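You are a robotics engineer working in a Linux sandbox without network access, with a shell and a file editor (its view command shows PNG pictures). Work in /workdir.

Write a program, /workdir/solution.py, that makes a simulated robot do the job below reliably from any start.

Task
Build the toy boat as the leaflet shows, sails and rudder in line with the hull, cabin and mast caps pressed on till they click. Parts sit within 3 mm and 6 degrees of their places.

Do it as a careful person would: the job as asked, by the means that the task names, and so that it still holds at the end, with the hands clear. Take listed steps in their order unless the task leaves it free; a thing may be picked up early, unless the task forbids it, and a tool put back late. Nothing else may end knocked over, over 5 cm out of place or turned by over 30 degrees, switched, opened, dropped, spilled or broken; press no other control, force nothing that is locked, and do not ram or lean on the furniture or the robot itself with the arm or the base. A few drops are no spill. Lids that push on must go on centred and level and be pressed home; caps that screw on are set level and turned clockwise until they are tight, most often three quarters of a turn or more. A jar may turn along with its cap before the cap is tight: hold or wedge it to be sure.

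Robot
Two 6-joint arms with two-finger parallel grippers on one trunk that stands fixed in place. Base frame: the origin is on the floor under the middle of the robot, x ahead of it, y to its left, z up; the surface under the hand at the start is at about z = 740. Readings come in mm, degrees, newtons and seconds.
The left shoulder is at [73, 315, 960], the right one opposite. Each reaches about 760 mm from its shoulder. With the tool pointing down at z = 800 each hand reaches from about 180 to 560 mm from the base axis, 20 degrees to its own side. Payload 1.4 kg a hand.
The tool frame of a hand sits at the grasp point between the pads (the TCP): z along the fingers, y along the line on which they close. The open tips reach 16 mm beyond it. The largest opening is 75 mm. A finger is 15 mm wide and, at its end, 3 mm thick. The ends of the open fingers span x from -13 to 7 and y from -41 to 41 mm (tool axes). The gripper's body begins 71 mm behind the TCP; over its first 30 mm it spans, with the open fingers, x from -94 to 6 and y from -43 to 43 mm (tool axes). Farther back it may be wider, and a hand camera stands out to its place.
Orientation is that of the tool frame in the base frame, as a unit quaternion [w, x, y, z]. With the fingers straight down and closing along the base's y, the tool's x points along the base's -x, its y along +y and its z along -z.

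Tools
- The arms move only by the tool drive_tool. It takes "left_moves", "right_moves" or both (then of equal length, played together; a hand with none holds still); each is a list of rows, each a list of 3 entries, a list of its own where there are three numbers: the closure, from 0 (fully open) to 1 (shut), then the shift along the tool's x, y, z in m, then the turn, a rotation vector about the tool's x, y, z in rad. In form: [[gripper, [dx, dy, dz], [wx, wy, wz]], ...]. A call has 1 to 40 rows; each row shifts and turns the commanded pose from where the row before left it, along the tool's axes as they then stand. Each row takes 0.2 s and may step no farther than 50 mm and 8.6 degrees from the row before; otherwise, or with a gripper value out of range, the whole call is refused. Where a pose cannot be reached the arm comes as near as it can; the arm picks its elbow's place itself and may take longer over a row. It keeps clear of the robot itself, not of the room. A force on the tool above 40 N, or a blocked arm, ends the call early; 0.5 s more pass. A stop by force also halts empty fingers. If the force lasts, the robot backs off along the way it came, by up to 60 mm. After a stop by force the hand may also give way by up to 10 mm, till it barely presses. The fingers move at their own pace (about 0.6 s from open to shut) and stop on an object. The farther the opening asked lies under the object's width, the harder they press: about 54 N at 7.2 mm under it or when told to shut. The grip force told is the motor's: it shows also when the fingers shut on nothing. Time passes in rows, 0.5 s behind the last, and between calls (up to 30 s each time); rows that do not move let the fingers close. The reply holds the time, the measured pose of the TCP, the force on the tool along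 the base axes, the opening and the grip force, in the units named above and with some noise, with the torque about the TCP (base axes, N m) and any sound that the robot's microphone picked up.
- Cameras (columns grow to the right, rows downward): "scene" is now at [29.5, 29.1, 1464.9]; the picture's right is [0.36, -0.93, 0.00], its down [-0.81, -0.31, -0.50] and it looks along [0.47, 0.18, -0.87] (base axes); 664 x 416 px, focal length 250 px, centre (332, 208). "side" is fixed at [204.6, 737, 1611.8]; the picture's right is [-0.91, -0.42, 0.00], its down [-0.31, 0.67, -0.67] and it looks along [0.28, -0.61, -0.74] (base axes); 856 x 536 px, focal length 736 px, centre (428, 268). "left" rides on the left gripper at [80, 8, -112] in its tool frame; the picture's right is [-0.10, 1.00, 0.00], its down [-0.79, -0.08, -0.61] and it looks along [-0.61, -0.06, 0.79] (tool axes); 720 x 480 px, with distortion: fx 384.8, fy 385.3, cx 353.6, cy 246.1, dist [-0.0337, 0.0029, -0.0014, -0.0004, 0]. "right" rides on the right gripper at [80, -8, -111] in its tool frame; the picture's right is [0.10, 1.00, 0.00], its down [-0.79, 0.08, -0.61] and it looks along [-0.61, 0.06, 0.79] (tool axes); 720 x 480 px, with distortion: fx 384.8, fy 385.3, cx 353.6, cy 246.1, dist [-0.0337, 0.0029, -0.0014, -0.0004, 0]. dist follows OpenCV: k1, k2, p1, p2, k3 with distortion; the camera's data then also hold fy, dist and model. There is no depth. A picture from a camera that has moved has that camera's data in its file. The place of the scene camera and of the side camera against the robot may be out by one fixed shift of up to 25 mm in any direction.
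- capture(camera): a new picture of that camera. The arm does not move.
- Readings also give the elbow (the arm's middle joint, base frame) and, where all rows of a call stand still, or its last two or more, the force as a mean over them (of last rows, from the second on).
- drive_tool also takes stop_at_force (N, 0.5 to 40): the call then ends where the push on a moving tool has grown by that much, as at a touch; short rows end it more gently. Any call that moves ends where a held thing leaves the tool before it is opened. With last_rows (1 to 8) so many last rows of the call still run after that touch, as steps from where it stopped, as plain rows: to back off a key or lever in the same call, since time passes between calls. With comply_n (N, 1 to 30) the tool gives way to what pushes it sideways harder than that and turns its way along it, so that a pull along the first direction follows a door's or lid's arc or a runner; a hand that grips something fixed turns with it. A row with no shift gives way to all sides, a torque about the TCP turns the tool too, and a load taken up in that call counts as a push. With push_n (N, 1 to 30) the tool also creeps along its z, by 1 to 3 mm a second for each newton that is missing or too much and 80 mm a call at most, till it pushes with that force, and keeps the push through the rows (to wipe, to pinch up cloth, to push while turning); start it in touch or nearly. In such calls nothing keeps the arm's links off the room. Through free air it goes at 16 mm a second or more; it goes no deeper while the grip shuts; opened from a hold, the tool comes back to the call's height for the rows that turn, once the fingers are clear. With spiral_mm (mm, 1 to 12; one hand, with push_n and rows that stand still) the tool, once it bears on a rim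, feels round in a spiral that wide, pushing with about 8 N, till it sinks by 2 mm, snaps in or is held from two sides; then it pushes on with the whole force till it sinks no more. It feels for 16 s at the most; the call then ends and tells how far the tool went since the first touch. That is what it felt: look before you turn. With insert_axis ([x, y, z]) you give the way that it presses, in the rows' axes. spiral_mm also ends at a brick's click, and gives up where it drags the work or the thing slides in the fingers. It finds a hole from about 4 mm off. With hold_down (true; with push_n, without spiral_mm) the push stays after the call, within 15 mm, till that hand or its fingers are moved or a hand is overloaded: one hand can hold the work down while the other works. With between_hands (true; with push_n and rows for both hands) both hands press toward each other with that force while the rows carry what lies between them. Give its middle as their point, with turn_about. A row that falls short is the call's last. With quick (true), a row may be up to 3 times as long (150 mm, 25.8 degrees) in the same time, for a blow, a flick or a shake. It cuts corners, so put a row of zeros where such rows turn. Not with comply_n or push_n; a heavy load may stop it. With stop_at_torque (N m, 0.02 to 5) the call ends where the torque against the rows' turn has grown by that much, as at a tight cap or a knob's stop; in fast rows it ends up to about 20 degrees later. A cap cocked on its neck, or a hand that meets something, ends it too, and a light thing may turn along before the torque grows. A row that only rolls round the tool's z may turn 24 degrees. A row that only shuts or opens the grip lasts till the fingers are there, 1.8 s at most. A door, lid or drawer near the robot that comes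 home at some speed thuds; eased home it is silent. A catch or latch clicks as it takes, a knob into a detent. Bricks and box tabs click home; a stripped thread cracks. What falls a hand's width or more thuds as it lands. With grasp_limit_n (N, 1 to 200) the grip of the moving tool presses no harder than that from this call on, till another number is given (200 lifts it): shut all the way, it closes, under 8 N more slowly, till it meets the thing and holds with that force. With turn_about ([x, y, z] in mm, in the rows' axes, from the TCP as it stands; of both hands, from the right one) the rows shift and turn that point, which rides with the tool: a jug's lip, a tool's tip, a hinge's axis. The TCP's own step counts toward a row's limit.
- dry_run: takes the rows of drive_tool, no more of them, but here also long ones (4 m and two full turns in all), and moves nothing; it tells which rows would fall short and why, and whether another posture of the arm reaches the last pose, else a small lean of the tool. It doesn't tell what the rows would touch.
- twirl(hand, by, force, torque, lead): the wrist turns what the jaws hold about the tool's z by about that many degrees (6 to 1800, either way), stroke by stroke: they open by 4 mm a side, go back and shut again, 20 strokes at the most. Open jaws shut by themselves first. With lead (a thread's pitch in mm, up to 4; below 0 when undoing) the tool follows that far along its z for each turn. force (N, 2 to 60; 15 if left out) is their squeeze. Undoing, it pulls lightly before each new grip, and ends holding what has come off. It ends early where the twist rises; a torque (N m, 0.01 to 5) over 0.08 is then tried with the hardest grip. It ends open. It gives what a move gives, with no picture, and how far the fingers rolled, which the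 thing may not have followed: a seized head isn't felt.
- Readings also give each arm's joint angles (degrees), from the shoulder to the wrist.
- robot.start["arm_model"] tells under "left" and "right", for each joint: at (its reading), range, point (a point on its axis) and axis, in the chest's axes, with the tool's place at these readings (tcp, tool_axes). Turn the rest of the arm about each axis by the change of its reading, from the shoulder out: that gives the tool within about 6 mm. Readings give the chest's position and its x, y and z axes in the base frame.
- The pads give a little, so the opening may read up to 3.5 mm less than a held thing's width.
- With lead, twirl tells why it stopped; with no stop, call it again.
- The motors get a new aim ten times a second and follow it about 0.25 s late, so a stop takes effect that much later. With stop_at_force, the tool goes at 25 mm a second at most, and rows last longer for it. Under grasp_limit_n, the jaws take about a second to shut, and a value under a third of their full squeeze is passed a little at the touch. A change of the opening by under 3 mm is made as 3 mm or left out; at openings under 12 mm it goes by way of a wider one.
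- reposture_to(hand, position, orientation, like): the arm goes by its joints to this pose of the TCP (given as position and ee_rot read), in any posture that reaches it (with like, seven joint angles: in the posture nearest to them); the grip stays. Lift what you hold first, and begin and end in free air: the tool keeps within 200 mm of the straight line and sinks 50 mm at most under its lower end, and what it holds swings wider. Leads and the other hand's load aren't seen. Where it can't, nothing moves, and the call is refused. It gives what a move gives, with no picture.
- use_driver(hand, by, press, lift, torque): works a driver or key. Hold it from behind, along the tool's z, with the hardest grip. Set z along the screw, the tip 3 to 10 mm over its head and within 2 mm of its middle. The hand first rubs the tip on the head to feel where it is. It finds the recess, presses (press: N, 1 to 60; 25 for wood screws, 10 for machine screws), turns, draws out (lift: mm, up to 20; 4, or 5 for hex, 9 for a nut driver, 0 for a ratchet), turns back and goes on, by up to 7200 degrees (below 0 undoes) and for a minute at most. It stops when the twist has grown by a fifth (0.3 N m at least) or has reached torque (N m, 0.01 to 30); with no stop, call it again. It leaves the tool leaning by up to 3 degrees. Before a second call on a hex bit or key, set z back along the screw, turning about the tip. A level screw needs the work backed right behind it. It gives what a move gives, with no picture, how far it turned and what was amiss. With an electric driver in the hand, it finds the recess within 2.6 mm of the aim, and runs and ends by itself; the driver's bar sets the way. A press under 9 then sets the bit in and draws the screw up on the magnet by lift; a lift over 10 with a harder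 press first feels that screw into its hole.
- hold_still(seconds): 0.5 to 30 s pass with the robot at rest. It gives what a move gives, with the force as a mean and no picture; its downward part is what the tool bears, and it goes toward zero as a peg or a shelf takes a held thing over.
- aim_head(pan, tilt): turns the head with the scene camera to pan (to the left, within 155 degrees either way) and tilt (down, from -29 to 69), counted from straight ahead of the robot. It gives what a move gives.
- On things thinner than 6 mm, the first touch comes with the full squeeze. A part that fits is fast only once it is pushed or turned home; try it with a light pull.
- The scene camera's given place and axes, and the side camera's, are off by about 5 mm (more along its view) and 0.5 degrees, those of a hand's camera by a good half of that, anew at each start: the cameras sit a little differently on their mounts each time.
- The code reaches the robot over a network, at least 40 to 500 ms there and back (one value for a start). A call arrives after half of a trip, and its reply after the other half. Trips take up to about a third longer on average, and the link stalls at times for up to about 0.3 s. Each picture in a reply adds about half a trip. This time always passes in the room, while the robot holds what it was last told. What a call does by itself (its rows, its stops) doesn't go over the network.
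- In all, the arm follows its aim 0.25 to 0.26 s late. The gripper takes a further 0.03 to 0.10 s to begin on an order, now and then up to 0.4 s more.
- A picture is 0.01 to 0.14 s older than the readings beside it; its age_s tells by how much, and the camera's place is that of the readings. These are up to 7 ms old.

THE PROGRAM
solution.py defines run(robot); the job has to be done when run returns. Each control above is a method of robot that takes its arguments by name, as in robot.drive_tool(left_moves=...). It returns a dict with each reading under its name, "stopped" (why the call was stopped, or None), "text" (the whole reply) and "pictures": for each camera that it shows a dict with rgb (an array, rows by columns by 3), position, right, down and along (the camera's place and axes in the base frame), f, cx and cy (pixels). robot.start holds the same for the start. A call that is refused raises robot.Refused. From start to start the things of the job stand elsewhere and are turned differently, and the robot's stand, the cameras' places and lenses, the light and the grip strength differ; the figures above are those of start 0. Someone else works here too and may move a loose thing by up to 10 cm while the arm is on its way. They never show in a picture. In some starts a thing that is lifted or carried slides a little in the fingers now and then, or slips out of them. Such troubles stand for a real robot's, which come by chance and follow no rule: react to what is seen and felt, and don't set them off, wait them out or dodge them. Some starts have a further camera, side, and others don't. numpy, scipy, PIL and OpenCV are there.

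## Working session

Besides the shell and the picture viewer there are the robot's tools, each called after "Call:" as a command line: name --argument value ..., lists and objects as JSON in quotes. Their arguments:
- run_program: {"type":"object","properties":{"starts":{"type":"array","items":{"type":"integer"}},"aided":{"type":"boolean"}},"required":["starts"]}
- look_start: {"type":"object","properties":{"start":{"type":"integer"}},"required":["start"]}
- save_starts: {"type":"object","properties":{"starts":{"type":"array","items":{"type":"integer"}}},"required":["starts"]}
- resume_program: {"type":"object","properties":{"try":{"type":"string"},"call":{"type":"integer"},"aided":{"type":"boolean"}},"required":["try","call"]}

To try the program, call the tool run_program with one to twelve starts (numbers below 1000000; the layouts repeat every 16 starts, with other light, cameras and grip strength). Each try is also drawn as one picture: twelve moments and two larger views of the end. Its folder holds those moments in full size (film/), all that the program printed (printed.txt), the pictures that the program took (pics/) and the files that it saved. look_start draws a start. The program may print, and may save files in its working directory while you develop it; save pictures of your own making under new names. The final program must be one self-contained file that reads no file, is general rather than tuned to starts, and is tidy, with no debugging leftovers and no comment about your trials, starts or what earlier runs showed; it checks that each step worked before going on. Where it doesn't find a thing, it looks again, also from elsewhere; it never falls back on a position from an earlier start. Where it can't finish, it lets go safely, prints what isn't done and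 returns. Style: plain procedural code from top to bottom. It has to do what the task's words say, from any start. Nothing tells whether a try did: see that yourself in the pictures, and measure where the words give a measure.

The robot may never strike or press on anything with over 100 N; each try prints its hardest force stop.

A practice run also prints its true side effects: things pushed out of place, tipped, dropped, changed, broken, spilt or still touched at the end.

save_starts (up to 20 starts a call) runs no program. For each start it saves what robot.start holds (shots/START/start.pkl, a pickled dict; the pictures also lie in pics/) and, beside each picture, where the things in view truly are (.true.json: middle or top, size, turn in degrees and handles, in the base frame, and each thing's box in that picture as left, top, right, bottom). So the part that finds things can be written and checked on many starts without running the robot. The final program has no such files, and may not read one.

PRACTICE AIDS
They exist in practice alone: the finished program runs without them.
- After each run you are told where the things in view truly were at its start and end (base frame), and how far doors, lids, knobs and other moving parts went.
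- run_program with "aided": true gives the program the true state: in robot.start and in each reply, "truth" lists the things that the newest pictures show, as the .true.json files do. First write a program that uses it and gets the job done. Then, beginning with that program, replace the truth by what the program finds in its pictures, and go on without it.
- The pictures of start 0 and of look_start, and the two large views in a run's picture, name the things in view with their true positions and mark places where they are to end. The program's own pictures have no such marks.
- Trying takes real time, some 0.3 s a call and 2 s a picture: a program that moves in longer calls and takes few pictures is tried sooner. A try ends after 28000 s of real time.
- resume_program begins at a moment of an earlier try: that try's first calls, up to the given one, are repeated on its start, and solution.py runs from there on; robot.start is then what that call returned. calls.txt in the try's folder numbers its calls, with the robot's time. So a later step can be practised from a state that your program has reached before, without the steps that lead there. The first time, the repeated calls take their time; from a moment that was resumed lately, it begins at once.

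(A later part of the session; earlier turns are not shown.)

```bash
cd /workdir && cat src/h_job.py && cat sub.py mk.sh t_mk.py
```

```text
# ---------------------------------------------------------------- the job


def make_cell(robot):
    """The robot and the things of the job, none of them found yet."""
    cell = Bag(robot=robot, arms=[make_arm(robot, "left", 1), make_arm(robot, "right", -1)], things=[], moved=0.0, interim=False)
    cell.room = frame(pose(), None, ROOM, "room")
    cell.head = Bag(balance=130.0, eye=loosen(frame(pose(), loosen(frame(pose()), 12, 0)), 3, 0.4))
    cell.eyes = [loosen(frame(pose()), 0, 0) for _ in range(3)]

    def thing(name, shape, period, holds, rests=((0, 0, 0),), home=None, lift=50, lead=0):
        t = frame(pose() if home is None else home, None if home is None else cell.block, shape, name)
        t.known, t.fast, t.period, t.holds, t.home, t.lift, t.lead = False, False, period, holds, home, lift, lead
        t.rests, t.makeshifts = [resting(t, turn) for turn in rests], makeshifts(shape[0])
        cell.things.append(loosen(t, (0.5, 0.5, 0.3), (0.7, 0.7, 4 * bool(period))))
        return t

    standing, lying, overturned = (0, 0, 0), (0, 90, 0), (0, 180, 0)
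    cell.hull = thing("hull", HULL, 360, [hold((AFT_X, 0, 53), 20, AROUND, [0])])
    cell.block = thing("rigging block", BLOCK, 360, [])
    cell.ballast = thing("ballast", BALLAST, 0, [hold((0, 0, 27.5), 23.6)], (standing, lying))
    by_walls = [hold((0, 0, 11), 43, (0, 180), (-12, 0, 12), spare=14),
                hold((0, 0, 11), 51.4, (90, 270), (-12, 0, 12), spare=12, cost=0.5)]
    cell.cabin = thing("cabin", CABIN, 180, by_walls, (standing, lying, (90, 0, 0), overturned))
    cell.ring = thing("life ring", RING, 0, [hold((0, 0, 8.8), 41.6)], (standing, lying))
    cell.caps = [thing("mast cap", CAP, 0, [hold((0, 0, 12.5), 18), hold((0, 0, 8), 18, cost=9)], (standing, lying, overturned)) for _ in range(2)]
    by_shaft = [hold((0, 0, 105), 9.7), hold((-3.2, 0, 105), 9.7, (0, 180), [0], cost=3)]
    cell.masts = [thing("mast", MAST, 0, by_shaft, [lying], placed(x, -47.5, 12)) for x in (15, -45)]
    by_tube = [hold((0, 0, 94), 16.2, np.add.outer((0, 180), span(28, 14)).ravel(), [0], spare=7),
               hold((0, 0, 103.5), 16.2, (90, 270), [0], spare=5, cost=9)]
    cell.sails = [thing(paint + " sail", sail_shape(paint), 360, by_tube, [(90, -2.9, 2.9), (-90, -2.9, -2.9)],
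                        twist((19.7, y, BLOCK_TOP, 0, -1.3, 0)), lift=55) for paint, y in (("red", 52.6), ("white", 2.7))]
    by_head = [hold((-5, 0, 9.5), 11.2, (0, 180), span(12, 12), spare=10),
               hold((-5, 0, 9.5), 11.2, (0, 180), (-24, 24), spare=24),
               hold((-30, 0, 12.5), 11.8, [180], span(21, 7), (-23, -18, -12, -6, 6, 12, 18, 23), spare=19, squeeze=25, cost=3)]
    by_ends = [hold((-5, 2.2 * sign, 10.3), 68, (90, -90), [0], cost=14) for sign in (1, -1)]
    cell.rudder = thing("rudder", RUDDER, 360, by_head + by_ends, [(90, 0, 0), (-90, 0, 0)],
                        placed(64.3, 52.6, BLOCK_TOP, 180), lead=20)
    return cell


def make_step(part, seat, mouth, turns=AROUND, mast=None, guide=0, play=0.7, click=False, clear=50):
    """A part with its seat, the height over the seat at which it enters, and the turns with which it may be put in."""
    return Bag(part=part, seat=seat, mouth=mouth, turns=turns, mast=mast, guide=guide, play=play, click=click, clear=clear,
               jammed=False)


def leaflet(cell):
    """The steps, in the leaflet's order."""

    def at(x, z):
        return frame(placed(x, 0, z), cell.hull)

    rigs = list(zip((FORE_X, AFT_X), cell.masts, cell.sails, cell.caps))
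    steps = [make_step(cell.ballast, at(WELL_X, DECK - 18), 18),
             make_step(cell.cabin, at(WELL_X, DECK), 5.5, (0, 180), play=0.4, click=True),
             make_step(cell.rudder, at(RUDDER_X, DECK), 20, span(24, 12)), make_step(cell.ring, at(BOLLARD_X, DECK), 18)]
    steps += [make_step(mast, at(x, DECK), 26, clear=65) for x, mast, _, _ in rigs]
    steps += [make_step(sail, at(x, SOCKET_TOP), 115, span(90, 15), mast, guide=9) for x, mast, sail, _ in rigs]
    return steps + [make_step(cap, at(x, DECK + 140.4), 9.6, mast=mast, click=True) for x, mast, _, cap in rigs]


def in_rack(cell, part):
    """The step that would put a part back on the rigging block."""
    return make_step(part, frame(part.home, cell.block), part.lift - 20, span(12, 12) if part.period else AROUND, clear=65)


def berths(cell, shunned):
    """Poses on the table for both arms to work on the hull, with their costs: where it is, and the best for each heading.

    They have to be well clear of the shunned parts.
    """
    options = np.vstack([np.r_[cell.hull.T[:2, 3], yaw_of(cell.hull.T)],
                         grid(range(310, 500, 20), range(-80, 200, 20), range(-180, 180, 15))])
    T = pose(np.c_[options[:, :2], np.full(len(options), TABLE)], rot(options[:, 2:] * UP))
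    points = apply(T, [(x, 0, 0) for x in (FORE_X, AFT_X, BOLLARD_X)])
    to_left, to_right = (np.linalg.norm(points - arm.stand[:3, 3] * (1, 1, 0) - TABLE * UP, axis=-1) for arm in cell.arms)
    cost = ((np.maximum(to_left[:, :2] - 400, 0) / 45) ** 2 + (np.maximum(330 - to_left[:, :2], 0) / 40) ** 2).sum(1)
    cost += ((np.maximum(to_right - 470, 0) / 80) ** 2).sum(1)
    cost += (wrap(options[:, 2] + 70) / 60) ** 2 + np.r_[0, 1.5 + (wrap(options[1:, 2] - options[0, 2]) / 130) ** 2]
    rim = apply(T, np.vstack([HULL[0].v[:16], grid(range(-180, 130, 20), (-35, 0, 35), [DECK])]) - (0, 0, 30))
    loose = [t for t in cell.things if t.parent is None and t not in (cell.hull, cell.block)]
    gap = gaps(rim, 0, [cell.block] + loose)
    cost += np.where((rim[..., 0].min(1) > 225) & (gap[:, 0] > 45), 0, np.inf) + (gap[:, 0] < 54)
    cost += (2.5 * (gap[:, 1:-1] < 30) + np.where(gap[:, 1:-1] < 54, [np.inf if t in shunned else 0.7 for t in loose], 0)).sum(1)
    order = np.r_[0, 1 + np.argsort(cost[1:].reshape(-1, 24), 0)[:25].T.ravel() * 24 + np.repeat(np.arange(24), 25)]
    T, cost, rudder = T[order], cost[order], np.full(len(order), 60.0 * (cell.rudder.parent is not cell.hull))
    for arm, way in ((a, w) for a in cell.arms for w in cell.rudder.holds if rudder.any()):
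        grips, _, taking = takes(cell, arm, cell.rudder, way)
        for grip, price in zip(grips[np.isfinite(taking)], taking[np.isfinite(taking)]):
            walls = [cell.room] * (cell.rudder.parent is None)
            rudder = np.minimum(rudder, price + strain(arm, T @ placed(RUDDER_X, 0, DECK) @ grip, 45, way.width, walls))
    best = np.r_[0, 1 + (cost + rudder)[1:].reshape(24, 25).argmin(1) + 25 * np.arange(24)]
    return T[best], (cost + rudder)[best]


def free_spots(cell, thing, keep_off):
    """For each arm, the handiest few spots on the table that are clear of all things and of these further bodies."""
    spots, radius = grid(range(290, 520, 35), range(-520, 520, 35), [TABLE]), size_of(thing)
    bodies = [b for b in obstacles(cell) if b is not thing] + list(keep_off)
    gap = gaps(spots[:, None] + np.clip(radius, 25, 70) * grid([-1, 0, 1], [-1, 0, 1], [0]) + 15 * UP, 0, bodies)[:, :-1].min(1)
    for arm in cell.arms:
        cost = np.abs(np.linalg.norm(spots[:, :2] - arm.stand[:2, 3], axis=1) - 330) / 60
        cost += np.linalg.norm(spots[:, :2] - world(thing)[:2, 3], axis=1) / 150
        yield from [(spots[i], cost[i]) for i in np.argsort(cost) if gap[i] > 50][:4]


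def prospect(cell, part, T):
    """What it would cost to take a part to its seat if it lay at this pose: at once, by its rack, or with the hull moved."""
    was = part.parent, part.T
    part.parent, part.T = None, T
    options = [takes(cell, arm, part, way) for arm in cell.arms for way in part.holds]
    cost = 45 + min((taking + 60 * np.maximum(grips[:, 2, 2] + 0.65, 0)).min() for grips, _, taking in options)
    if cost < 80:
        plan = plan_step(cell, next(step for step in cell.steps if step.part is part))
        racking = not plan and part.home is not None and plan_step(cell, in_rack(cell, part))
        cost = plan.cost if plan else 20 + racking.cost if racking else cost
    part.parent, part.T = was
    return cost


def plan_aside(cell, part, keep_off):
    """The best way to stand a part on a free spot; else to lay it there so that it can be taken well; else just to
    get it there as it is."""
    spots = [(placed(*spot, yaw), cost) for spot, cost in free_spots(cell, part, keep_off) for yaw in AROUND[::2]]
    options = [(rest, part.holds, np.inf) for rest in part.rests + [resting(part, (0, 0, 0))] * bool(part.parent)]
    for rest, holds, dearest in options + [(resting(part, rotvec(world(part))), part.makeshifts, 200)]:
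        seats, costs = np.array([T @ rest for T, _ in spots]), np.array([cost for _, cost in spots])
        plan = plan_move(cell, part, seats, costs, part.lift, holds)
        if plan and not upright(rest):
            costs += [min(prospect(cell, part, T), dearest) for T in seats]
            plan = plan_move(cell, part, seats, costs, part.lift, holds)
        if plan:
            return plan
    return None


def put_aside(cell, part, keep_off=()):
    """Put a part back on the rigging block or else on the table. Returns whether there is a way to."""
    plan = part.home is not None and plan_step(cell, in_rack(cell, part))
    if plan:
        insert(cell, in_rack(cell, part), plan)
    elif plan := plan_aside(cell, part, keep_off):
        shift(cell, part, plan)
    return bool(plan)


def find_lost(cell, things):
    for thing in things:
        if not thing.known:
            search(cell, thing)


def moor(cell, shunned=()):
    """Bring the hull, in one move or more, to where both arms can work on it, and move parts that lie there."""
    loose = [step.part for step in cell.steps if step.part.parent is not cell.block]
    find_lost(cell, [cell.block, cell.hull] + loose)
    cell.interim = cell.rudder.parent is None
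    for _ in range(3):
        if not any(arm.held for arm in cell.arms):
            T, cost = berths(cell, shunned)
            plan = plan_move(cell, cell.hull, T[1:], cost[1:], cell.hull.lift)
            stay = cost[0] <= cost[1:].min() + cell.moved or plan is None or cost[0] < plan.cost
            cell.berth = frame(T[0] if stay else plan.seat, None, HULL)
            note("berth", cell.berth.T[:2, 3], yaw_of(cell.berth.T), cost[0], cost[1:].min(), plan and plan.cost, stay)
            if stay:
                return
        for part in sorted(loose, key=lambda t: t.parent is None):
            in_way = gaps(apply(world(part), skin(part.shape, 10))[None], 0, [cell.berth])[0, 0] < 28
            if root_of(part) is not cell.hull and (part.parent or in_way):
                check_reach(cell, part, put_aside(cell, part, [cell.berth]))
        shift(cell, cell.hull, plan_move(cell, cell.hull, cell.berth.T[None], 0, cell.hull.lift))
        cell.moved = 2.0


def sits(cell, step, arms=()):
    """Whether a part is seen in its seat: by these arms from where they are, or else from other sides."""
    part, base = step.part, step.mast or step.seat.parent
    T = inv(world(base)) @ world(step.seat)
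    if step.mast:
        T = placed(0, 0, T[2, 3], yaw_of(T))
        stir(step.mast, 0.1, (1.2, 1.2, 0))
    unsettle(cell, root_of(base), 2 if step.click else 0.6)
    if arms and seen_on(cell, arms, part, base, [T @ spun(yaw_of(inv(world(step.seat)) @ world(part)))]):
        return True
    heights = np.array([0, 0.5, 1]) * step.mouth if step.click else np.zeros(1)
    poses = [raised(T, height) @ spun(yaw) for height in heights for yaw in (range(0, 360, 6) if part.period == 360 else [0])]
    for arm in look_round(cell, apply(world(step.seat), (0, 0, max(s.v[:, 2].max() for s in part.shape) - 5))):
        unsettle(cell, root_of(base), 3)
        if seen_on(cell, [arm], part, base, poses):
            return True
    return False


def find_part(cell, step):
    """Find a part that was lost: in its seat or its rack if it was last over one of them, or else on the table."""
    part = step.part
    if np.linalg.norm((world(step.seat) - part.T)[:2, 3]) < 25 and sits(cell, step):
        return
    if part.home is not None and np.linalg.norm((world(cell.block) @ part.home - part.T)[:2, 3]) < 25:
        if seen_in_rack(cell, part) if part in cell.masts else sits(cell, in_rack(cell, part)):
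            return
    search(cell, part)


def fit_part(cell, step):
    """Do one step of the leaflet, or what is left of it, and see that the part sits as it should."""
    part, arms = step.part, ()
    find_lost(cell, [cell.hull, cell.block])
    for any_step in cell.steps:
        if not any_step.part.known:
            find_part(cell, any_step)
    if cell.hull.parent:
        moor(cell)
    for arm in cell.arms:
        if arm.held and (arm.held is not part or step.jammed):
            put_aside(cell, arm.held)
    step.jammed = False
    if root_of(part) is not cell.hull:
        plan, cornered = plan_step(cell, step), False
        if not plan and part.parent is not cell.block:
            cornered = not put_aside(cell, part)
            plan = plan_step(cell, step)
        if not plan or cell.interim:
            moor(cell, [part] * cornered)
            plan = plan_step(cell, step)
        arms = insert(cell, step, plan)
    for tried in range(5):
        if not sits(cell, step, arms):
            lose(part)
            raise Trouble(f"the {part.name} is not in its seat")
        off = misfit(part, step.seat)
        note("result", part.name, off.aside, off.height, off.tilt, off.turn, part.fast)
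        down = off.height < 2.2 if part.fast or not step.click else tried and off.height < 0.7
        if down and (abs(off.turn) < 2.5 or part.period != 360):
            part.fast = True
            return
        arms = adjust(cell, step, off)
    raise Trouble(f"the {part.name} does not sit right")


def review(cell):
    """Look the whole boat over, and do again what has come undone."""
    find_lost(cell, [cell.hull])
    spot = world(cell.hull)[:3, 3] + 100 * UP
    arms = [arm for arm in cell.arms if go_look(cell, arm, spot, distances=(330, 400, 470), heading=bearing(arm, spot))]
    unsettle(cell, cell.hull, 5)
    lines = look(cell, arms, [cell.hull])
    for step in cell.steps:
        note("review", step.part.name, support(lines, [step.part]), misfit(step.part, step.seat).turn)
        if not step.part.fast or belied(lines, step.part) or abs(misfit(step.part, step.seat).turn) > 3:
            persist(cell, fit_part, step)


def persist(cell, task, *details, tries=9):
    """Try a task till it works, backing off after each trouble."""
    for tried in range(tries):
        try:
            if tried:
                back_off(cell)
            return task(cell, *details)
        except (Trouble, cell.robot.Refused) as trouble:
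            note("TROUBLE", str(trouble), cell)
            reason = str(trouble)
    raise Trouble(reason)


def empty_hands(cell):
    """Set down what a hand still holds: in a proper place, or else on what lies below it."""
    for arm in cell.arms:
        try:
            if arm.held:
                back_off(cell)
                check_reach(cell, arm.held, put_aside(cell, arm.held))
        except Trouble:
            if arm.held:
                slide(cell, arm, raised(world(arm.tool), TABLE - world(arm.tool)[2, 3]), pace=5, stop_at_force=14)
                let_go(cell, arm, None, 60)


def park(cell):
    for arm in cell.arms:
        travel(cell, arm, PARKED)


def run(robot):
    cell = make_cell(robot)
    cell.steps = leaflet(cell)
    tasks = [("finding the parts", survey), ("setting the hull ready", moor)]
    tasks += [(f"fitting the {step.part.name}", fit_part, step) for step in cell.steps]
    tasks += [("looking the boat over", review), ("drawing the hands back", park)]
    for done, (_, *task) in enumerate(tasks):
        try:
            persist(cell, *task)
        except Trouble as trouble:
            print(f"Stopped: {trouble}. Not done: {', '.join(name for name, *_ in tasks[done:])}.")
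            break
    else:
        print("The boat is built.")
        return
    for task in (empty_hands, park):
        try:
            persist(cell, task, tries=2)
        except Trouble as trouble:
            print(f"Also: {trouble}.")
def sub(f,a,b,n=1):
    f='/workdir/src/'+[x for x in __import__('os').listdir('/workdir/src') if x.startswith(f)][0]
    s=open(f).read(); assert a in s,(f,a); open(f,'w').write(s.replace(a,b) if n==0 else s.replace(a,b,n))
def between(f,a,b,new):
    f='/workdir/src/'+[x for x in __import__('os').listdir('/workdir/src') if x.startswith(f)][0]
    s=open(f).read(); i=s.index(a); j=s.index(b,i+1) if b else len(s); open(f,'w').write(s[:i]+new+s[j:])
#!/bin/bash
# mk.sh ["RUN_start@call ..."] [upto] [runner]
cd /workdir; S=""; for a in $1; do S="$S $(realpath $(ls runs/${a%@*}/state_$(printf %04d ${a#*@})_* | head -1))"; done
echo "RESUME='${S# }'; UPTO=${2:-99}" > /tmp/cfg.py; ./build.sh /tmp/cfg.py src/x_log.py ${3:-src/x_run.py}
from rp import *
cell=restate('runs/035_start306/state_0275*'); m=pics_of('050_start402'); print(m[282],m[283])
cell.hull.T=placed(351,77,740,-62); robot=cell.robot
feed(cell,'050_start402',[m[282],m[283]]); cell.robot=robot
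L,R=cell.arms; R.opening=53; R.closure=.3
print(L.q,R.q,world(L.tool)[:3,3],world(R.tool)[:3,3])
b=obstacles(cell,R); print([x.name for x in b]); print(arm_gaps(R,R.q[None],53,b))
for mm in (0,30,60):
    q=joints_for(R,raised(world(R.tool),mm)); print(mm,leeway(q),arm_gaps(R,q[None],53,b).min())
print('right',find_way(cell,R,PARKED)); print('left',find_way(cell,L,PARKED))
```

```bash
cd /workdir && export OPENBLAS_NUM_THREADS=1 && cat src/g_hand.py
```

```text
# ---------------------------------------------------------------- picking and placing

NIP = pose((0, 0, -12))
AROUND = np.arange(-180, 180, 15)
PITCHES, STEEP_PITCHES = (-10, 0, 10, 20, 28, 36, 42, 47, 52, 60), np.array([10, 28, 42, 47, 52, 60, 75, 90, 110, 128, 135])
HOVER = 22.0


def hold(nip, width, headings=(0,), swings=AROUND, rolls=(0,), spare=9.0, give=4.5, squeeze=200, cost=0.0):
    """A way to hold a thing: the fingertips close on the point nip, on one of the headings in the thing's axes.

    The hand may come turned by one of the swings and rolls; the thing then turns to fit the fingers. They open by
    spare on either side, and have lost the thing if they shut to more than give under its width.
    """
    return Bag(nip=np.array(nip, float), width=width, headings=headings, skews=grid(swings, rolls), spare=spare,
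               give=give, squeeze=squeeze, cost=cost)


def makeshifts(solid):
    """Ways to nip a solid anywhere along it and from any side, which are only good for moving it about."""
    half = np.ptp(solid.v, axis=0) / 2
    along = np.linspace(-1, 1, 7) * (half.max() - 4.5) if half.max() > 30 else [0]
    nips = solid.v.min(0) + half + np.outer(along, np.eye(3)[half.argmax()])
    return [hold(nip, width, (), spare=0, give=width - 2, squeeze=20) for nip in nips for width in (30, 50, WIDE)]


def strain(arm, tools, lift, opening, bodies):
    """How awkward it is to take the tool straight down to each of these poses; infinite where it can't be done."""
    q = joints_for(arm, raised(tools.reshape(-1, 1, 4, 4), np.array([0, 0.4, 1]) * lift))
    room = leeway(q).min(1)
    cost = np.where(room > 0, 6 / (np.abs(room) + 3), np.inf)
    able = np.flatnonzero(room > 0)
    for k in np.array_split(able, 1 + len(able) // 60) if len(able) and bodies else ():
        gap = arm_gaps(arm, q[k].reshape(-1, 6), opening, bodies).reshape(len(k), 3, -1).min(1)
        cost[k] += np.where(gap.min(1) > 0.8, (15 / (gap[:, :-1] ** 2 + 1)).sum(1), np.inf)
    return cost.reshape(tools.shape[:-2])


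def takes(cell, arm, thing, way):
    """The grips of a way to hold a thing; for each, the best pose to pick it with and what that costs."""
    if any(thing.parent is a.tool for a in cell.arms):
        grip = inv(thing.T)[None]
        return grip, world(thing) @ grip, np.array([0 if arm.held is thing and arm.way is way else np.inf])
    opening = min(way.width + 2 * way.spare, WIDE)
    if way in thing.makeshifts:
        options, nip = grid(AROUND, (0, 20, 40, 55)), apply(world(thing), way.nip)
        tools = aimed(np.r_[nip[:2], max(nip[2], TABLE + 7)], options[:, 0], options[:, 1]) @ NIP
        grips = inv(world(thing)) @ tools
        cost = strain(arm, tools, thing.lift, opening, obstacles(cell)) + strain(arm, tools, 4, opening, [thing])
        cost += (options[:, 1] / 40) ** 2 + 15 * (1 - np.abs(grips[:, :3, 1]).max(1))
        cost += np.linalg.norm(way.nip - middle(thing)) / 30
        best = np.argsort(cost)[:3]
        return grips[best], tools[best], cost[best]
    options = grid(way.headings, PITCHES if upright(world(thing)) else np.r_[STEEP_PITCHES, -STEEP_PITCHES])
    grips = aimed(way.nip, options[:, 0], options[:, 1]) @ NIP
    skews = spun(way.skews[:, 0]) @ pose(way.nip, rot(way.skews[:, 1:] * (1, 0, 0))) @ pose(-way.nip)
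    tools = world(thing) @ skews @ grips[:, None]
    cost = strain(arm, tools, thing.lift, opening, obstacles(cell))
    cost += (way.skews[:, 0] / 35) ** 2 * bool(thing.period) + (tools[..., 2, 1] / 0.15) ** 2
    foot = apply(inv(grips @ arm.mount), [(0, 0, -thing.lead - 4)])
    cost += way.cost + ((options[:, 1:] - 20) / 30) ** 2 + 2.5 * (np.abs(foot[..., 1]) > 0.6 * foot[..., 2])
    best = cost.argmin(1), np.arange(len(cost))
    return grips, tools[best[::-1]], cost[best[::-1]]


def plan_move(cell, thing, seats, costs, lift, holds=None, in_turn=False, watched=0.0):
    """The best arm and grip to take a thing to one of the seats, each with its cost; None if there is none.

    With in_turn, each seat is reached by way of those before it. watched is the cost of having the two hands'
    cameras look at the seat along the same line.
    """
    best, bodies = None, [b for b in obstacles(cell) if b not in family(cell, thing)]
    for arm, way in ((a, w) for a in cell.arms for w in holds or thing.holds):
        grips, tools, taking = takes(cell, arm, thing, way)
        able = np.flatnonzero(np.isfinite(taking))
        if len(able) and len(seats):
            ends = seats @ grips[able, None]
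            leaving = strain(arm, ends, lift, min(way.width + 12, WIDE), bodies)
            total = taking[able, None] + costs + (np.maximum.accumulate(leaving, 1) if in_turn else leaving)
            total += watched * (1 - (ends[..., :2, 1] @ unit((seats[0] - other(cell, arm).stand)[:2, 3])) ** 2)
            i, j = np.unravel_index(total.argmin(), total.shape)
            if total[i, j] < (best.cost if best else np.inf):
                best = Bag(arm=arm, way=way, grip=grips[able[i]], tool=inv(world(thing)) @ tools[able[i]],
                           seat=seats[j], cost=total[i, j])
    return best


def plan_step(cell, step):
    """The best way to take a step's part to its seat, turned as little as may be."""
    turns, period = np.array(step.turns, float), step.part.period
    costs = (wrap(turns, period) / 25) ** 2 if period else 0 * turns
    return plan_move(cell, step.part, world(step.seat) @ spun(turns), costs, step.mouth + step.guide + HOVER - 6,
                     watched=4.0 if step.mast else 1.0)


def grasp(cell, thing, plan):
    """Bring the fingers round a thing, by sight, and close them."""
    arm, way, base = plan.arm, plan.way, root_of(thing)
    travel(cell, other(cell, arm), PARKED)
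    arm.closure = 1 - min(way.width + 2 * way.spare, WIDE) / WIDE
    travel(cell, arm, joints_for(arm, raised(world(thing) @ plan.tool, thing.lift)))
    if thing.parent:
        stir(thing, 0.3, (0.5, 0.5, 4 * (thing.period == 360)))
    elif thing is not cell.hull:  # an arm that reaches far out sags, so the table's level is less sure against it
        stir(thing, 5 * (1 - world(arm.tool)[2, 2] ** 2) * UP, 0)
    for mm in (4, 1):
        unsettle(cell, base, mm)
        lines = look(cell, [arm], [base])
        for part in [thing] + [mast for mast in cell.masts if mast.parent is base is cell.block]:
            if part.parent and mm > 1 and belied(lines, part) and (part is thing or support(lines, [part])[1] < 0.2):
                lose(part)
                raise Trouble(f"the {part.name} is not where it was")
        reach(cell, arm, raised(world(thing) @ plan.tool, 22))
    slide(cell, arm, raised(world(thing) @ plan.tool, 7))
    slide(cell, arm, world(thing) @ plan.tool, pace=4)
    note("at grip", thing.name, untwist(inv(world(thing) @ plan.tool) @ world(arm.tool)))
    if apart(world(arm.tool), world(thing) @ plan.tool) > 7:
        raise Trouble(f"the fingers are blocked at the {thing.name}")
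    set_opening(cell, arm, 0, grasp_limit_n=way.squeeze)
    note("gripped", arm.opening, way.width)
    if not way.width - way.give + 0.5 < arm.opening < way.width + 2.5:
        set_opening(cell, arm, way.width + 2 * way.spare)
        reach(cell, arm, raised(world(arm.tool), thing.lift), 5)
        if not thing.parent or thing.parent is cell.block:
            lose(thing)
        raise Trouble(f"the fingers missed the {thing.name}")
    nip = apply(inv(world(arm.tool)) @ world(thing), way.nip) * (1, 0, 1)
    thing.parent, thing.T = arm.tool, inv(plan.grip)
    thing.T[:3, 3] += nip - apply(thing.T, way.nip)
    loosen(thing, (1.5, 0.7, 1.5), (1.5 + 20 * abs(world(arm.tool)[2, 1]), 2, 3), inv(thing.T) @ inv(NIP))
    arm.held, arm.way = thing, way


def look_at_load(cell, arms, things=(), mm=3.0):
    """Look at what the first of the arms holds, which may have slid in its fingers, and at these further things."""
    thing = arms[0].held
    if arms[0].way in thing.makeshifts:
        return
    stir(thing, mm * np.array([1, 0.1, 1]), mm * np.array([0.2, 1.4, 0.2]))
    sink = np.r_[(world(thing) @ thing.pivot)[2, :3] * 6 * (mm > 1), 0, 0, 0]
    BELIEF.cover[np.ix_(thing.slots, thing.slots)] += np.outer(sink, sink)
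    look(cell, arms, [thing, *things])
    note("in hand", thing, arms[0], mm)


def pick(cell, thing, plan):
    """Take a thing and lift it clear, unless the hand holds it already."""
    arm = plan.arm
    if not arm.held:
        way_out = world(thing)[:3, 2] if thing.parent else UP
        grasp(cell, thing, plan)
        top = pose(thing.lift * way_out) @ world(arm.tool)
        slide(cell, arm, top, pace=8)
        reach(cell, arm, top, 5)
        if plan.way.squeeze < 200:
            set_opening(cell, arm, 0, grasp_limit_n=200)
    look_at_load(cell, [arm])


def let_go(cell, arm, parent, clear):
    """Open the fingers and draw the hand straight up. The thing that it held now sits on the parent."""
    thing, arm.held = arm.held, None
    thing.parent, thing.T = parent, (inv(world(parent)) if parent else pose()) @ world(thing)
    set_opening(cell, arm, arm.way.width + 12)
    reach(cell, arm, raised(world(arm.tool), clear), 5)


def check_reach(cell, thing, plan):
    """Without a plan, a thing that is not in a hand has to be looked at anew."""
    if not plan:
        if not any(arm.held is thing for arm in cell.arms):
            lose(thing)
        raise Trouble(f"the {thing.name} is out of reach")


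def shift(cell, thing, plan):
    """Take a thing to another place on the table."""
    check_reach(cell, thing, plan)
    arm = plan.arm
    pick(cell, thing, plan)
    travel(cell, arm, np.clip(joints_for(arm, raised(plan.seat, thing.lift) @ inv(thing.T)), LOW, HIGH))
    look_at_load(cell, [arm])
    reach(cell, arm, raised(plan.seat, 10) @ inv(thing.T))
    slide(cell, arm, raised(plan.seat, -5 * (plan.way in thing.holds)) @ inv(thing.T), pace=4, stop_at_force=25)
    note("down", world(thing)[:3, 3], tilt_of(world(thing)))
    let_go(cell, arm, None, 45)
    on_table(thing, pose(np.r_[thing.T[:2, 3], plan.seat[2, 3]], plan.seat[:3, :3]), 3, 3)
    look(cell, [arm], [thing])


def misfit(thing, seat):
    """How far a thing's leading end lies beside the axis of its seat, how high the thing is over it, and its turn."""
    T = inv(world(seat)) @ world(thing)
    return Bag(aside=apply(T, (0, 0, -thing.lead))[:2], height=T[2, 3], tilt=tilt_of(T),
               turn=wrap(yaw_of(T), thing.period) if thing.period else 0.0)


def over(thing, seat, height):
    """The pose of the tool at which the thing in its fingers is so high over a seat."""
    return raised(world(seat), height) @ inv(thing.T)


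def entrance(step, seat):
    """A seat, shifted under the tip of its mast if it has one, for a mast leans a little in its socket."""
    tip = apply(inv(world(seat)) @ world(step.mast), (0, 0, 150)) if step.mast else np.zeros(3)
    return frame(pose(tip * (1, 1, 0)), seat)


def watch(cell, arm, seat, step, line):
    """Bring the other arm to where it sees the mouth of a seat across a line. Returns the arms that look."""
    helper, mouth = other(cell, arm), apply(world(seat), (0, 0, step.mouth - step.part.lead + 8))
    avoid = ghost(arm, over(step.part, seat, 0)) + ghost(arm, over(step.part, seat, step.clear))
    return [arm] + [helper] * go_look(cell, helper, mouth, across=np.degrees(np.arctan2(line[1], line[0])), avoid=avoid)


def swoop(cell, arm, origin, seat, start, end, pace, force):
    """Come straight down over a seat. With an origin, the hand first goes from there to the start.

    Returns the posture last aimed at, and whether the hand was held back.
    """
    heights = np.linspace(start, end, 2 + int((start - end) / pace))
    q = joints_for(arm, over(arm.held, seat, heights))
    if origin is not None:
        follow(cell, arm, np.linspace(origin, q[0], 4))
    stopped = follow(cell, arm, q, stop_at_force=force)["stopped"]
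    height = misfit(arm.held, seat).height
    return q[np.abs(heights - height).argmin() if stopped else -1], bool(stopped) or height > end + 3


def lower(cell, arm, seat, step):
    """Take the part in a hand down into its seat by sight. Returns the arms that look on.

    Each correction is followed by a run-up, so that the joints' friction acts alike. A hand that bears on the rim
    is bent aside, so it is corrected from where it was aimed rather than from where it is.
    """
    thing, base, target = step.part, root_of(seat), step.mast or seat
    arms = watch(cell, arm, seat, step, (world(seat) - world(arm.eye))[:2, 3])
    unsettle(cell, base, 3)
    if step.mast:
        stir(step.mast, 0.1, (1.5, 1.5, 0))
    look_at_load(cell, arms, [base])
    aim, stuck, misses, waited = arm.q, False, 0, 0
    for force in np.linspace(12, 24, 30):
        off = misfit(thing, entrance(step, seat))
        variances, lines = np.linalg.eigh(spread(thing, target)[:2, :2])
        line, sight = world(thing)[:2, :2] @ lines[:, 1], unit((world(seat) - world(arms[-1].eye))[:2, 3])
        if step.mouth - 2.5 < off.height < step.mouth + 8 + step.guide and not stuck and variances[1] > 0.5 and abs(line @ sight) > 0.7:
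            arms = watch(cell, arm, seat, step, line)
            look(cell, arms, [thing, base])
        if not stuck:
            at_rest = entrance(step, seat)
        elif step.mast or np.linalg.norm(off.aside) < step.play:
            misses += 1
        mouth = frame(pose(rot(137.5 * misses * UP)[0] * 0.2 * (misses % 7)), at_rest)
        off, was_stuck = misfit(thing, entrance(step, seat) if stuck else mouth), stuck
        note("off", off.aside, off.height - step.mouth, off.tilt, off.turn, stuck, doubt(thing, target)[:3])
        if off.tilt > 12 and not stuck:
            raise Trouble(f"the {thing.name} has swung in the fingers")
        error = max(np.linalg.norm(off.aside), off.tilt / 2.5, abs(off.turn) / 2.5)
        entered = off.height < step.mouth - (2.5 if np.linalg.norm(off.aside) < 2 else 6)
        if entered and np.linalg.norm(off.aside) > 7:
            raise Trouble(f"the {thing.name} has come down beside its seat")
        if entered and off.height < (0.56 * step.mouth if step.click else 2.5):
            return arms
        if entered:
            aim, stuck = swoop(cell, arm, arm.q, seat, off.height + 6 * stuck, max(off.height - 45, -2), 3.5, force)
        elif not stuck and off.height < step.mouth + 8 and error < step.play * min(1 + waited / 6, 1.85):
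            aim, stuck = swoop(cell, arm, None, mouth, off.height, step.mouth - 5.5, 1.5, force)
            waited = 0
        else:
            hover = step.mouth + 4 + step.guide * (stuck or error > 2 or off.height > step.mouth + 20)
            origin = aim + (arm.q - aim) * (0 if stuck else 0.7 if error < 1.5 else 1)
            aim, stuck = swoop(cell, arm, origin, mouth, hover + 10, hover, 2.0, force)
            waited += 1
        stuck = stuck and misfit(thing, seat).height < step.mouth + step.guide + 2
        if step.mast:
            stir(step.mast, 0.1, np.array([1, 1, 0]) * (1.5 if stuck or was_stuck else 0.35))
        unsettle(cell, base, 0.4)
        look_at_load(cell, arms, [base], 1.0 if stuck else 0.3)
    step.jammed = True
    raise Trouble(f"the {thing.name} does not go in")


def press_home(cell, arm, step):
    """Press the part in a hand onto its seat; one that clicks, harder and harder till it does. Then ease off.

    Each joint is aimed ahead by what it will give way, and the hand is steered back over the seat with each stroke.
    """
    thing, tool, first = arm.held, world(arm.tool), arm.q
    start, aim, give = world(thing)[:3, 3], first, softness(arm, world(thing)[:3, 3])

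    def stroke(goal):
        reply = follow(cell, arm, np.vstack([np.linspace(aim, goal, 2 + int(np.abs(goal - aim).max() / 3)), goal]))
        note("pressed", goal - first, world(thing)[:3, 3] - start, rotvec(inv(tool) @ world(arm.tool)), misfit(thing, step.seat).height, arm.force, reply["stopped"])
        return goal, reply["stopped"]

    for _ in range(35):
        swerve = joints_for(arm, pose(np.r_[0.3 * arm.force[:2], world(thing)[2, 3] - start[2]]) @ tool) - arm.q
        aim, stopped = stroke(np.clip(aim + 2.5 * give + 0.7 * swerve, LOW - 4, HIGH + 4))
        height = misfit(thing, step.seat).height
        astray = height < -22 or arm.force[2] > 7 and height > step.mouth / 2
        if stopped or astray or (thing.fast or arm.force[2] > 34 if step.click else arm.force[2] > 8):
            break
    for _ in range(8):
        if arm.force[2] > 3:
            aim, _ = stroke(aim + (first - aim) * min(0.4, 8 / arm.force[2]))
    if astray and not thing.fast:
        raise Trouble(f"the {thing.name} is not in line with its seat")


def insert(cell, step, plan):
    """Take a part to its seat and put it in. Returns the arms whose cameras see it there."""
    check_reach(cell, step.part, plan)
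    arm, thing, base = plan.arm, step.part, root_of(step.seat)
    note("plan", thing.name, plan.arm.name, plan.cost, rotvec(plan.grip @ pose(R=DOWN)), yaw_of(plan.seat), plan.way.nip)
    seat = frame(inv(world(base)) @ plan.seat, base)
    pick(cell, thing, plan)
    fresh = plan_step(cell, step)
    if fresh:
        seat.T = inv(world(base)) @ fresh.seat
    elif apart(inv(thing.T @ pose(plan.way.nip)), pose(-plan.way.nip) @ plan.grip) > 14:
        raise Trouble(f"the {thing.name} has slid in the fingers")
    travel(cell, other(cell, arm), PARKED)
    travel(cell, arm, np.clip(joints_for(arm, over(thing, seat, step.mouth + step.guide + HOVER)), LOW, HIGH))
    thing.fast = False
    arms = lower(cell, arm, seat, step)
    if step.click and not thing.fast:
        press_home(cell, arm, step)
    let_go(cell, arm, base, step.clear)
    return arms


def adjust(cell, step, off):
    """Take hold of a part in its seat once more, turn it in line with the hull and press it down."""
    thing, base = step.part, root_of(step.seat)
    turns = np.linspace(off.turn, 0, 2 + int(abs(off.turn) / 15)) if thing.period == 360 else np.array([off.turn])
    seats = world(thing) @ spun(turns - off.turn)
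    plan = plan_move(cell, thing, seats, np.abs(turns) / 2, step.clear, in_turn=True)
    check_reach(cell, thing, plan)
    arm, goal = plan.arm, frame(inv(world(base)) @ plan.seat, base)
    note("adjust", thing.name, arm.name, plan.cost, off.turn, yaw_of(inv(world(step.seat)) @ plan.seat))
    grasp(cell, thing, plan)
    thing.fast = False
    for _ in range(4 * (thing.period == 360)):
        unsettle(cell, base, 1)
        look_at_load(cell, [arm], [base], 1.0)
        turn, axis = misfit(thing, goal).turn, pose(world(thing)[:3, 3])
        note("turn", turn)
        if abs(turn) < 1.2:
            break
        arc = axis @ spun(np.linspace(0, -turn, 3 + int(abs(turn) / 3))) @ inv(axis)
        follow(cell, arm, joints_for(arm, arc @ world(arm.tool)))
    if off.height > 1.5 or step.click:
        press_home(cell, arm, step)
    let_go(cell, arm, base, step.clear)
    return [arm]
```

```bash
cd /workdir && cat t_moor.py t_plan.py dev.py rp.py build.sh; ls runs | tail -20; ls runs/050_start402 | head
```

```text
from dev import *
k=2
for run in sys.argv[1:]:
  sts=sorted(f for f in glob.glob(f'runs/034_start{run}/state_*') if 'trouble' not in f)
  for r in (0,1):
    cell=restate(sts[k+1]); step=cell.steps[k]; part=step.part
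    on_table(part,placed(450,-250,740,0)@part.rests[r],1,1); t0=time.time()
    plan=plan_aside(cell,part,())
    if not plan: print(run,r,'no aside'); continue
    on_table(part,plan.seat,1,1); s=f'{run} {r} aside {plan.arm.name} {plan.cost:.0f} {plan.seat[:2,3].round()} {time.time()-t0:.0f}s'
    p=plan_step(cell,step)
    if not p:
        for _ in range(3):
            T,cost=berths(cell); pm=plan_move(cell, cell.hull, T[1:], cost[1:], cell.hull.lift)
            stay = cost[0] <= cost[1:].min() + cell.moved or pm is None or cost[0] < pm.cost
            if stay: break
            on_table(cell.hull,pm.seat,1,1); s+=f' moor {pm.seat[:2,3].round()} {yaw_of(pm.seat):.0f} c{cost[1:].min():.0f}/{pm.cost:.0f}'
        p=plan_step(cell,step)
    print(s,p and (p.arm.name,round(p.cost)),flush=True)
from dev import *
def desc(p):
    if p is None: return 'NONE'
    z=p.grip[:3,2]; return f"{p.arm.name[0].upper()}{np.degrees(np.arccos(-z[2])):.0f}/{p.cost:.1f}"+(f"r{np.degrees(np.arcsin(p.tool[2,1])):.0f}" if abs(p.tool[2,1])>.05 else '')
def simulate(cell):
    t0=time.time(); out=[]
    for a in cell.arms: set_reading(a,chain(a,PARKED,False)[-1])
    for k in range(3):
        T,cost=berths(cell); p=plan_move(cell,cell.hull,T[1:],cost[1:],50)
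        if cost[0]<=cost[1:].min()+2*(k>0) or p is None or cost[0]<p.cost: out.append(f'stay {cost[0]:.1f}/{cost[1:].min():.1f}'); break
        b=frame(p.seat,None,HULL); out.append(f"{b.T[:2,3].round()} {yaw_of(b.T):.0f} "+desc(p))
        for t in [t for t in [cell.cabin,cell.ring,cell.ballast]+cell.caps if gaps(apply(world(t),skin(t.shape,10))[None],0,[b])[0,0]<28]:
            p=plan_move(cell,t,*free_spots(cell,t,[frame(b.T,None,HULL)]),t.lift); out.append('away '+t.name+' '+desc(p))
            if p: t.T=p.seat
        cell.hull.T=b.T
    for st in leaflet(cell):
        p=plan_step(cell,st); out.append(st.part.name.split()[-1][:4]+' '+desc(p)+(f"t{yaw_of(inv(world(st.seat))@p.seat):.0f}" if p and st.part.period==360 else '')+('low' if p and p.way.nip[2]==72 else ''))
        st.part.parent,st.part.T=st.seat.parent,st.seat.T
    return f'{time.time()-t0:.0f}s '+' | '.join(out)
if __name__=='__main__':
    for s in map(int,sys.argv[1:]): print(s,simulate(true_cell(s)),flush=True)
import sys,pickle,glob,json,time
for f in sorted(glob.glob('/workdir/src/[a-h]_*.py')): exec(compile(open(f).read(),f,'exec'))
from mont import mont
np.set_printoptions(precision=2,suppress=True,linewidth=170)
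def draw(v,lines,s=2,box=None,flip=False):
    im=cv2.resize(np.clip(v.rgb[:,:,::-1]*125,0,255).astype(np.uint8),None,fx=s,fy=s,interpolation=cv2.INTER_CUBIC); allp=[]
    for o in lines:
        if o.view is not v: continue
        px=project(v,apply(world(o.body),o.point)); allp.append(px)
        for k,q in enumerate(px):
            good=hasattr(o,'miss') and abs(o.miss[k])<1.2 and o.sure[k]>.12
            cv2.circle(im,tuple(np.round(((q+.5)*s-.5)*16).astype(int)),16,(0,255,0) if good else (255,0,255),-1,cv2.LINE_AA,4)
    if box is None and allp:
        a=np.vstack(allp); box=np.r_[np.maximum(a.min(0)-15,0),a.max(0)+15].astype(int)
    if box is not None: im=im[int(box[1]*s):int(box[3]*s),int(box[0]*s):int(box[2]*s)]
    return im[::-1,::-1].copy() if flip else im
def tile(ims,cols,w,h):
    o=[]
    for i in ims:
        k=min(w/i.shape[1],h/i.shape[0]); o.append(cv2.resize(i,None,fx=k,fy=k,interpolation=cv2.INTER_AREA if k<1 else cv2.INTER_LINEAR))
    return mont(o,cols)
NAMES={'boat hull':'hull','rigging block':'rigging block','ballast weight':'ballast','life ring':'life ring','boat cabin':'cabin','mast cap':'mast cap'}
def things(s):
    seen={}
    for f in glob.glob(f'/workdir/shots/{s}/pics/*.true.json'):
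        for t in json.load(open(f))['things']: seen[(t['name'],tuple(t['centre']))]=t
    return list(seen.values())
def fresh(): BELIEF.frames=[]; BELIEF.cover=np.zeros((0,0))
def shot(s):
    fresh(); d=pickle.load(open(f'/workdir/shots/{s}/start.pkl','rb'))
    return make_cell(Bag(start=d,capture=lambda camera:d))
def true_cell(s):
    cell=shot(s); todo=list(cell.things)
    for t in things(s):
        m=[x for x in todo if x.name==NAMES.get(t['name'])]
        if m: on_table(m[0],placed(*t['centre'][:2],740,t['yaw']),1,1); todo.remove(m[0])
    for t in cell.things: t.known=True
    return cell
def note(*a): pass
def state(path):
    g={}; src=open('/workdir/src/x_log.py').read(); exec(src[src.index('def load_state'):src.index('def report')].replace('COUNT[1]=n',''),globals()); return load_state(path,None)
def handview(cell,arm,im):
    return Bag(rgb=np.zeros((480,720,3)),fx=384.8,fy=385.3,cx=353.6,cy=246.1,dist=np.array([-0.0337,0.0029,-0.0014,-0.0004,0]),eye=arm.eye)
def wire(im,v,body,col=(0,255,255),shape=None):
    for s in shape or body.shape:
        px=project(v,apply(world(body),s.v)); px=np.array([1439,959])-((px+.5)*2-.5)
        for a,b in s.edges[:,:2]: cv2.line(im,tuple(px[a].astype(int)),tuple(px[b].astype(int)),col,1,cv2.LINE_AA)
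def restate(path):
    fresh(); src=open('/workdir/src/x_log.py').read(); exec(src[src.index('def load_state'):src.index('def report')].replace('COUNT[1]=n',''),globals())
    src=open('/workdir/src/x_run.py').read(); globals()['RESUME']=glob.glob(path)[0]; exec(src[:src.index('def run')],globals())
    return upgraded(Bag(dry_run=lambda **k:{'text':''}))
from dev import *
from PIL import Image
def pic(run,name):
    f=glob.glob(f'/workdir/runs/{run}*/pics/{name}.json')[0]; d=json.load(open(f)); d['rgb']=np.array(Image.open(f[:-5]+'.png').convert('RGB')); return d
def feed(cell,run,names):
    views=[]
    for n in names:
        arm=cell.arms['right' in n]; p=pic(run,n); before=arm.reading
        cell.robot=Bag(capture=lambda camera:{'pictures':{camera:p}})
        v=snap(cell,arm); shake(arm,apart(before,arm.reading)); views.append(v)
    return views
def opening(arm,o):
    arm.opening=o
    for f,s in zip(arm.fingers,(1,-1)): f.T=pose((0,s*o/2,0))


def pics_of(run):
    """call number -> picture name"""
    d=glob.glob(f'/workdir/runs/{run}*')[0]
    calls=[int(l.split()[0]) for l in open(d+'/calls.txt') if 'capture' in l]
    names=sorted((f.split('/')[-1][:-4] for f in glob.glob(d+'/pics/*.png')),key=lambda n:int(n.split('_')[0]))
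    return dict(zip(calls[::-1],names[::-1]))
#!/bin/bash
# build.sh [extra files]: solution.py from the sources, with dev files behind
cd /workdir; : > solution.py
for f in src/[a-h]_*.py "$@"; do cat $f >> solution.py; printf '\n\n' >> solution.py; done
python - <<'P'
s=open('/workdir/solution.py').read().rstrip()+'\n'; open('/workdir/solution.py','w').write(s); compile(s,'solution.py','exec')
P
042_start300
043_start300
044_start301
045_start301
046_start305
047_start300
048_start305
049_start301
050_start400
050_start401
050_start402
050_start403
050_start404
050_start405
050_start406
050_start407
050_start408
050_start409
050_start410
050_start411
calls.txt
film
film.png
pics
printed.txt
solution.py
```

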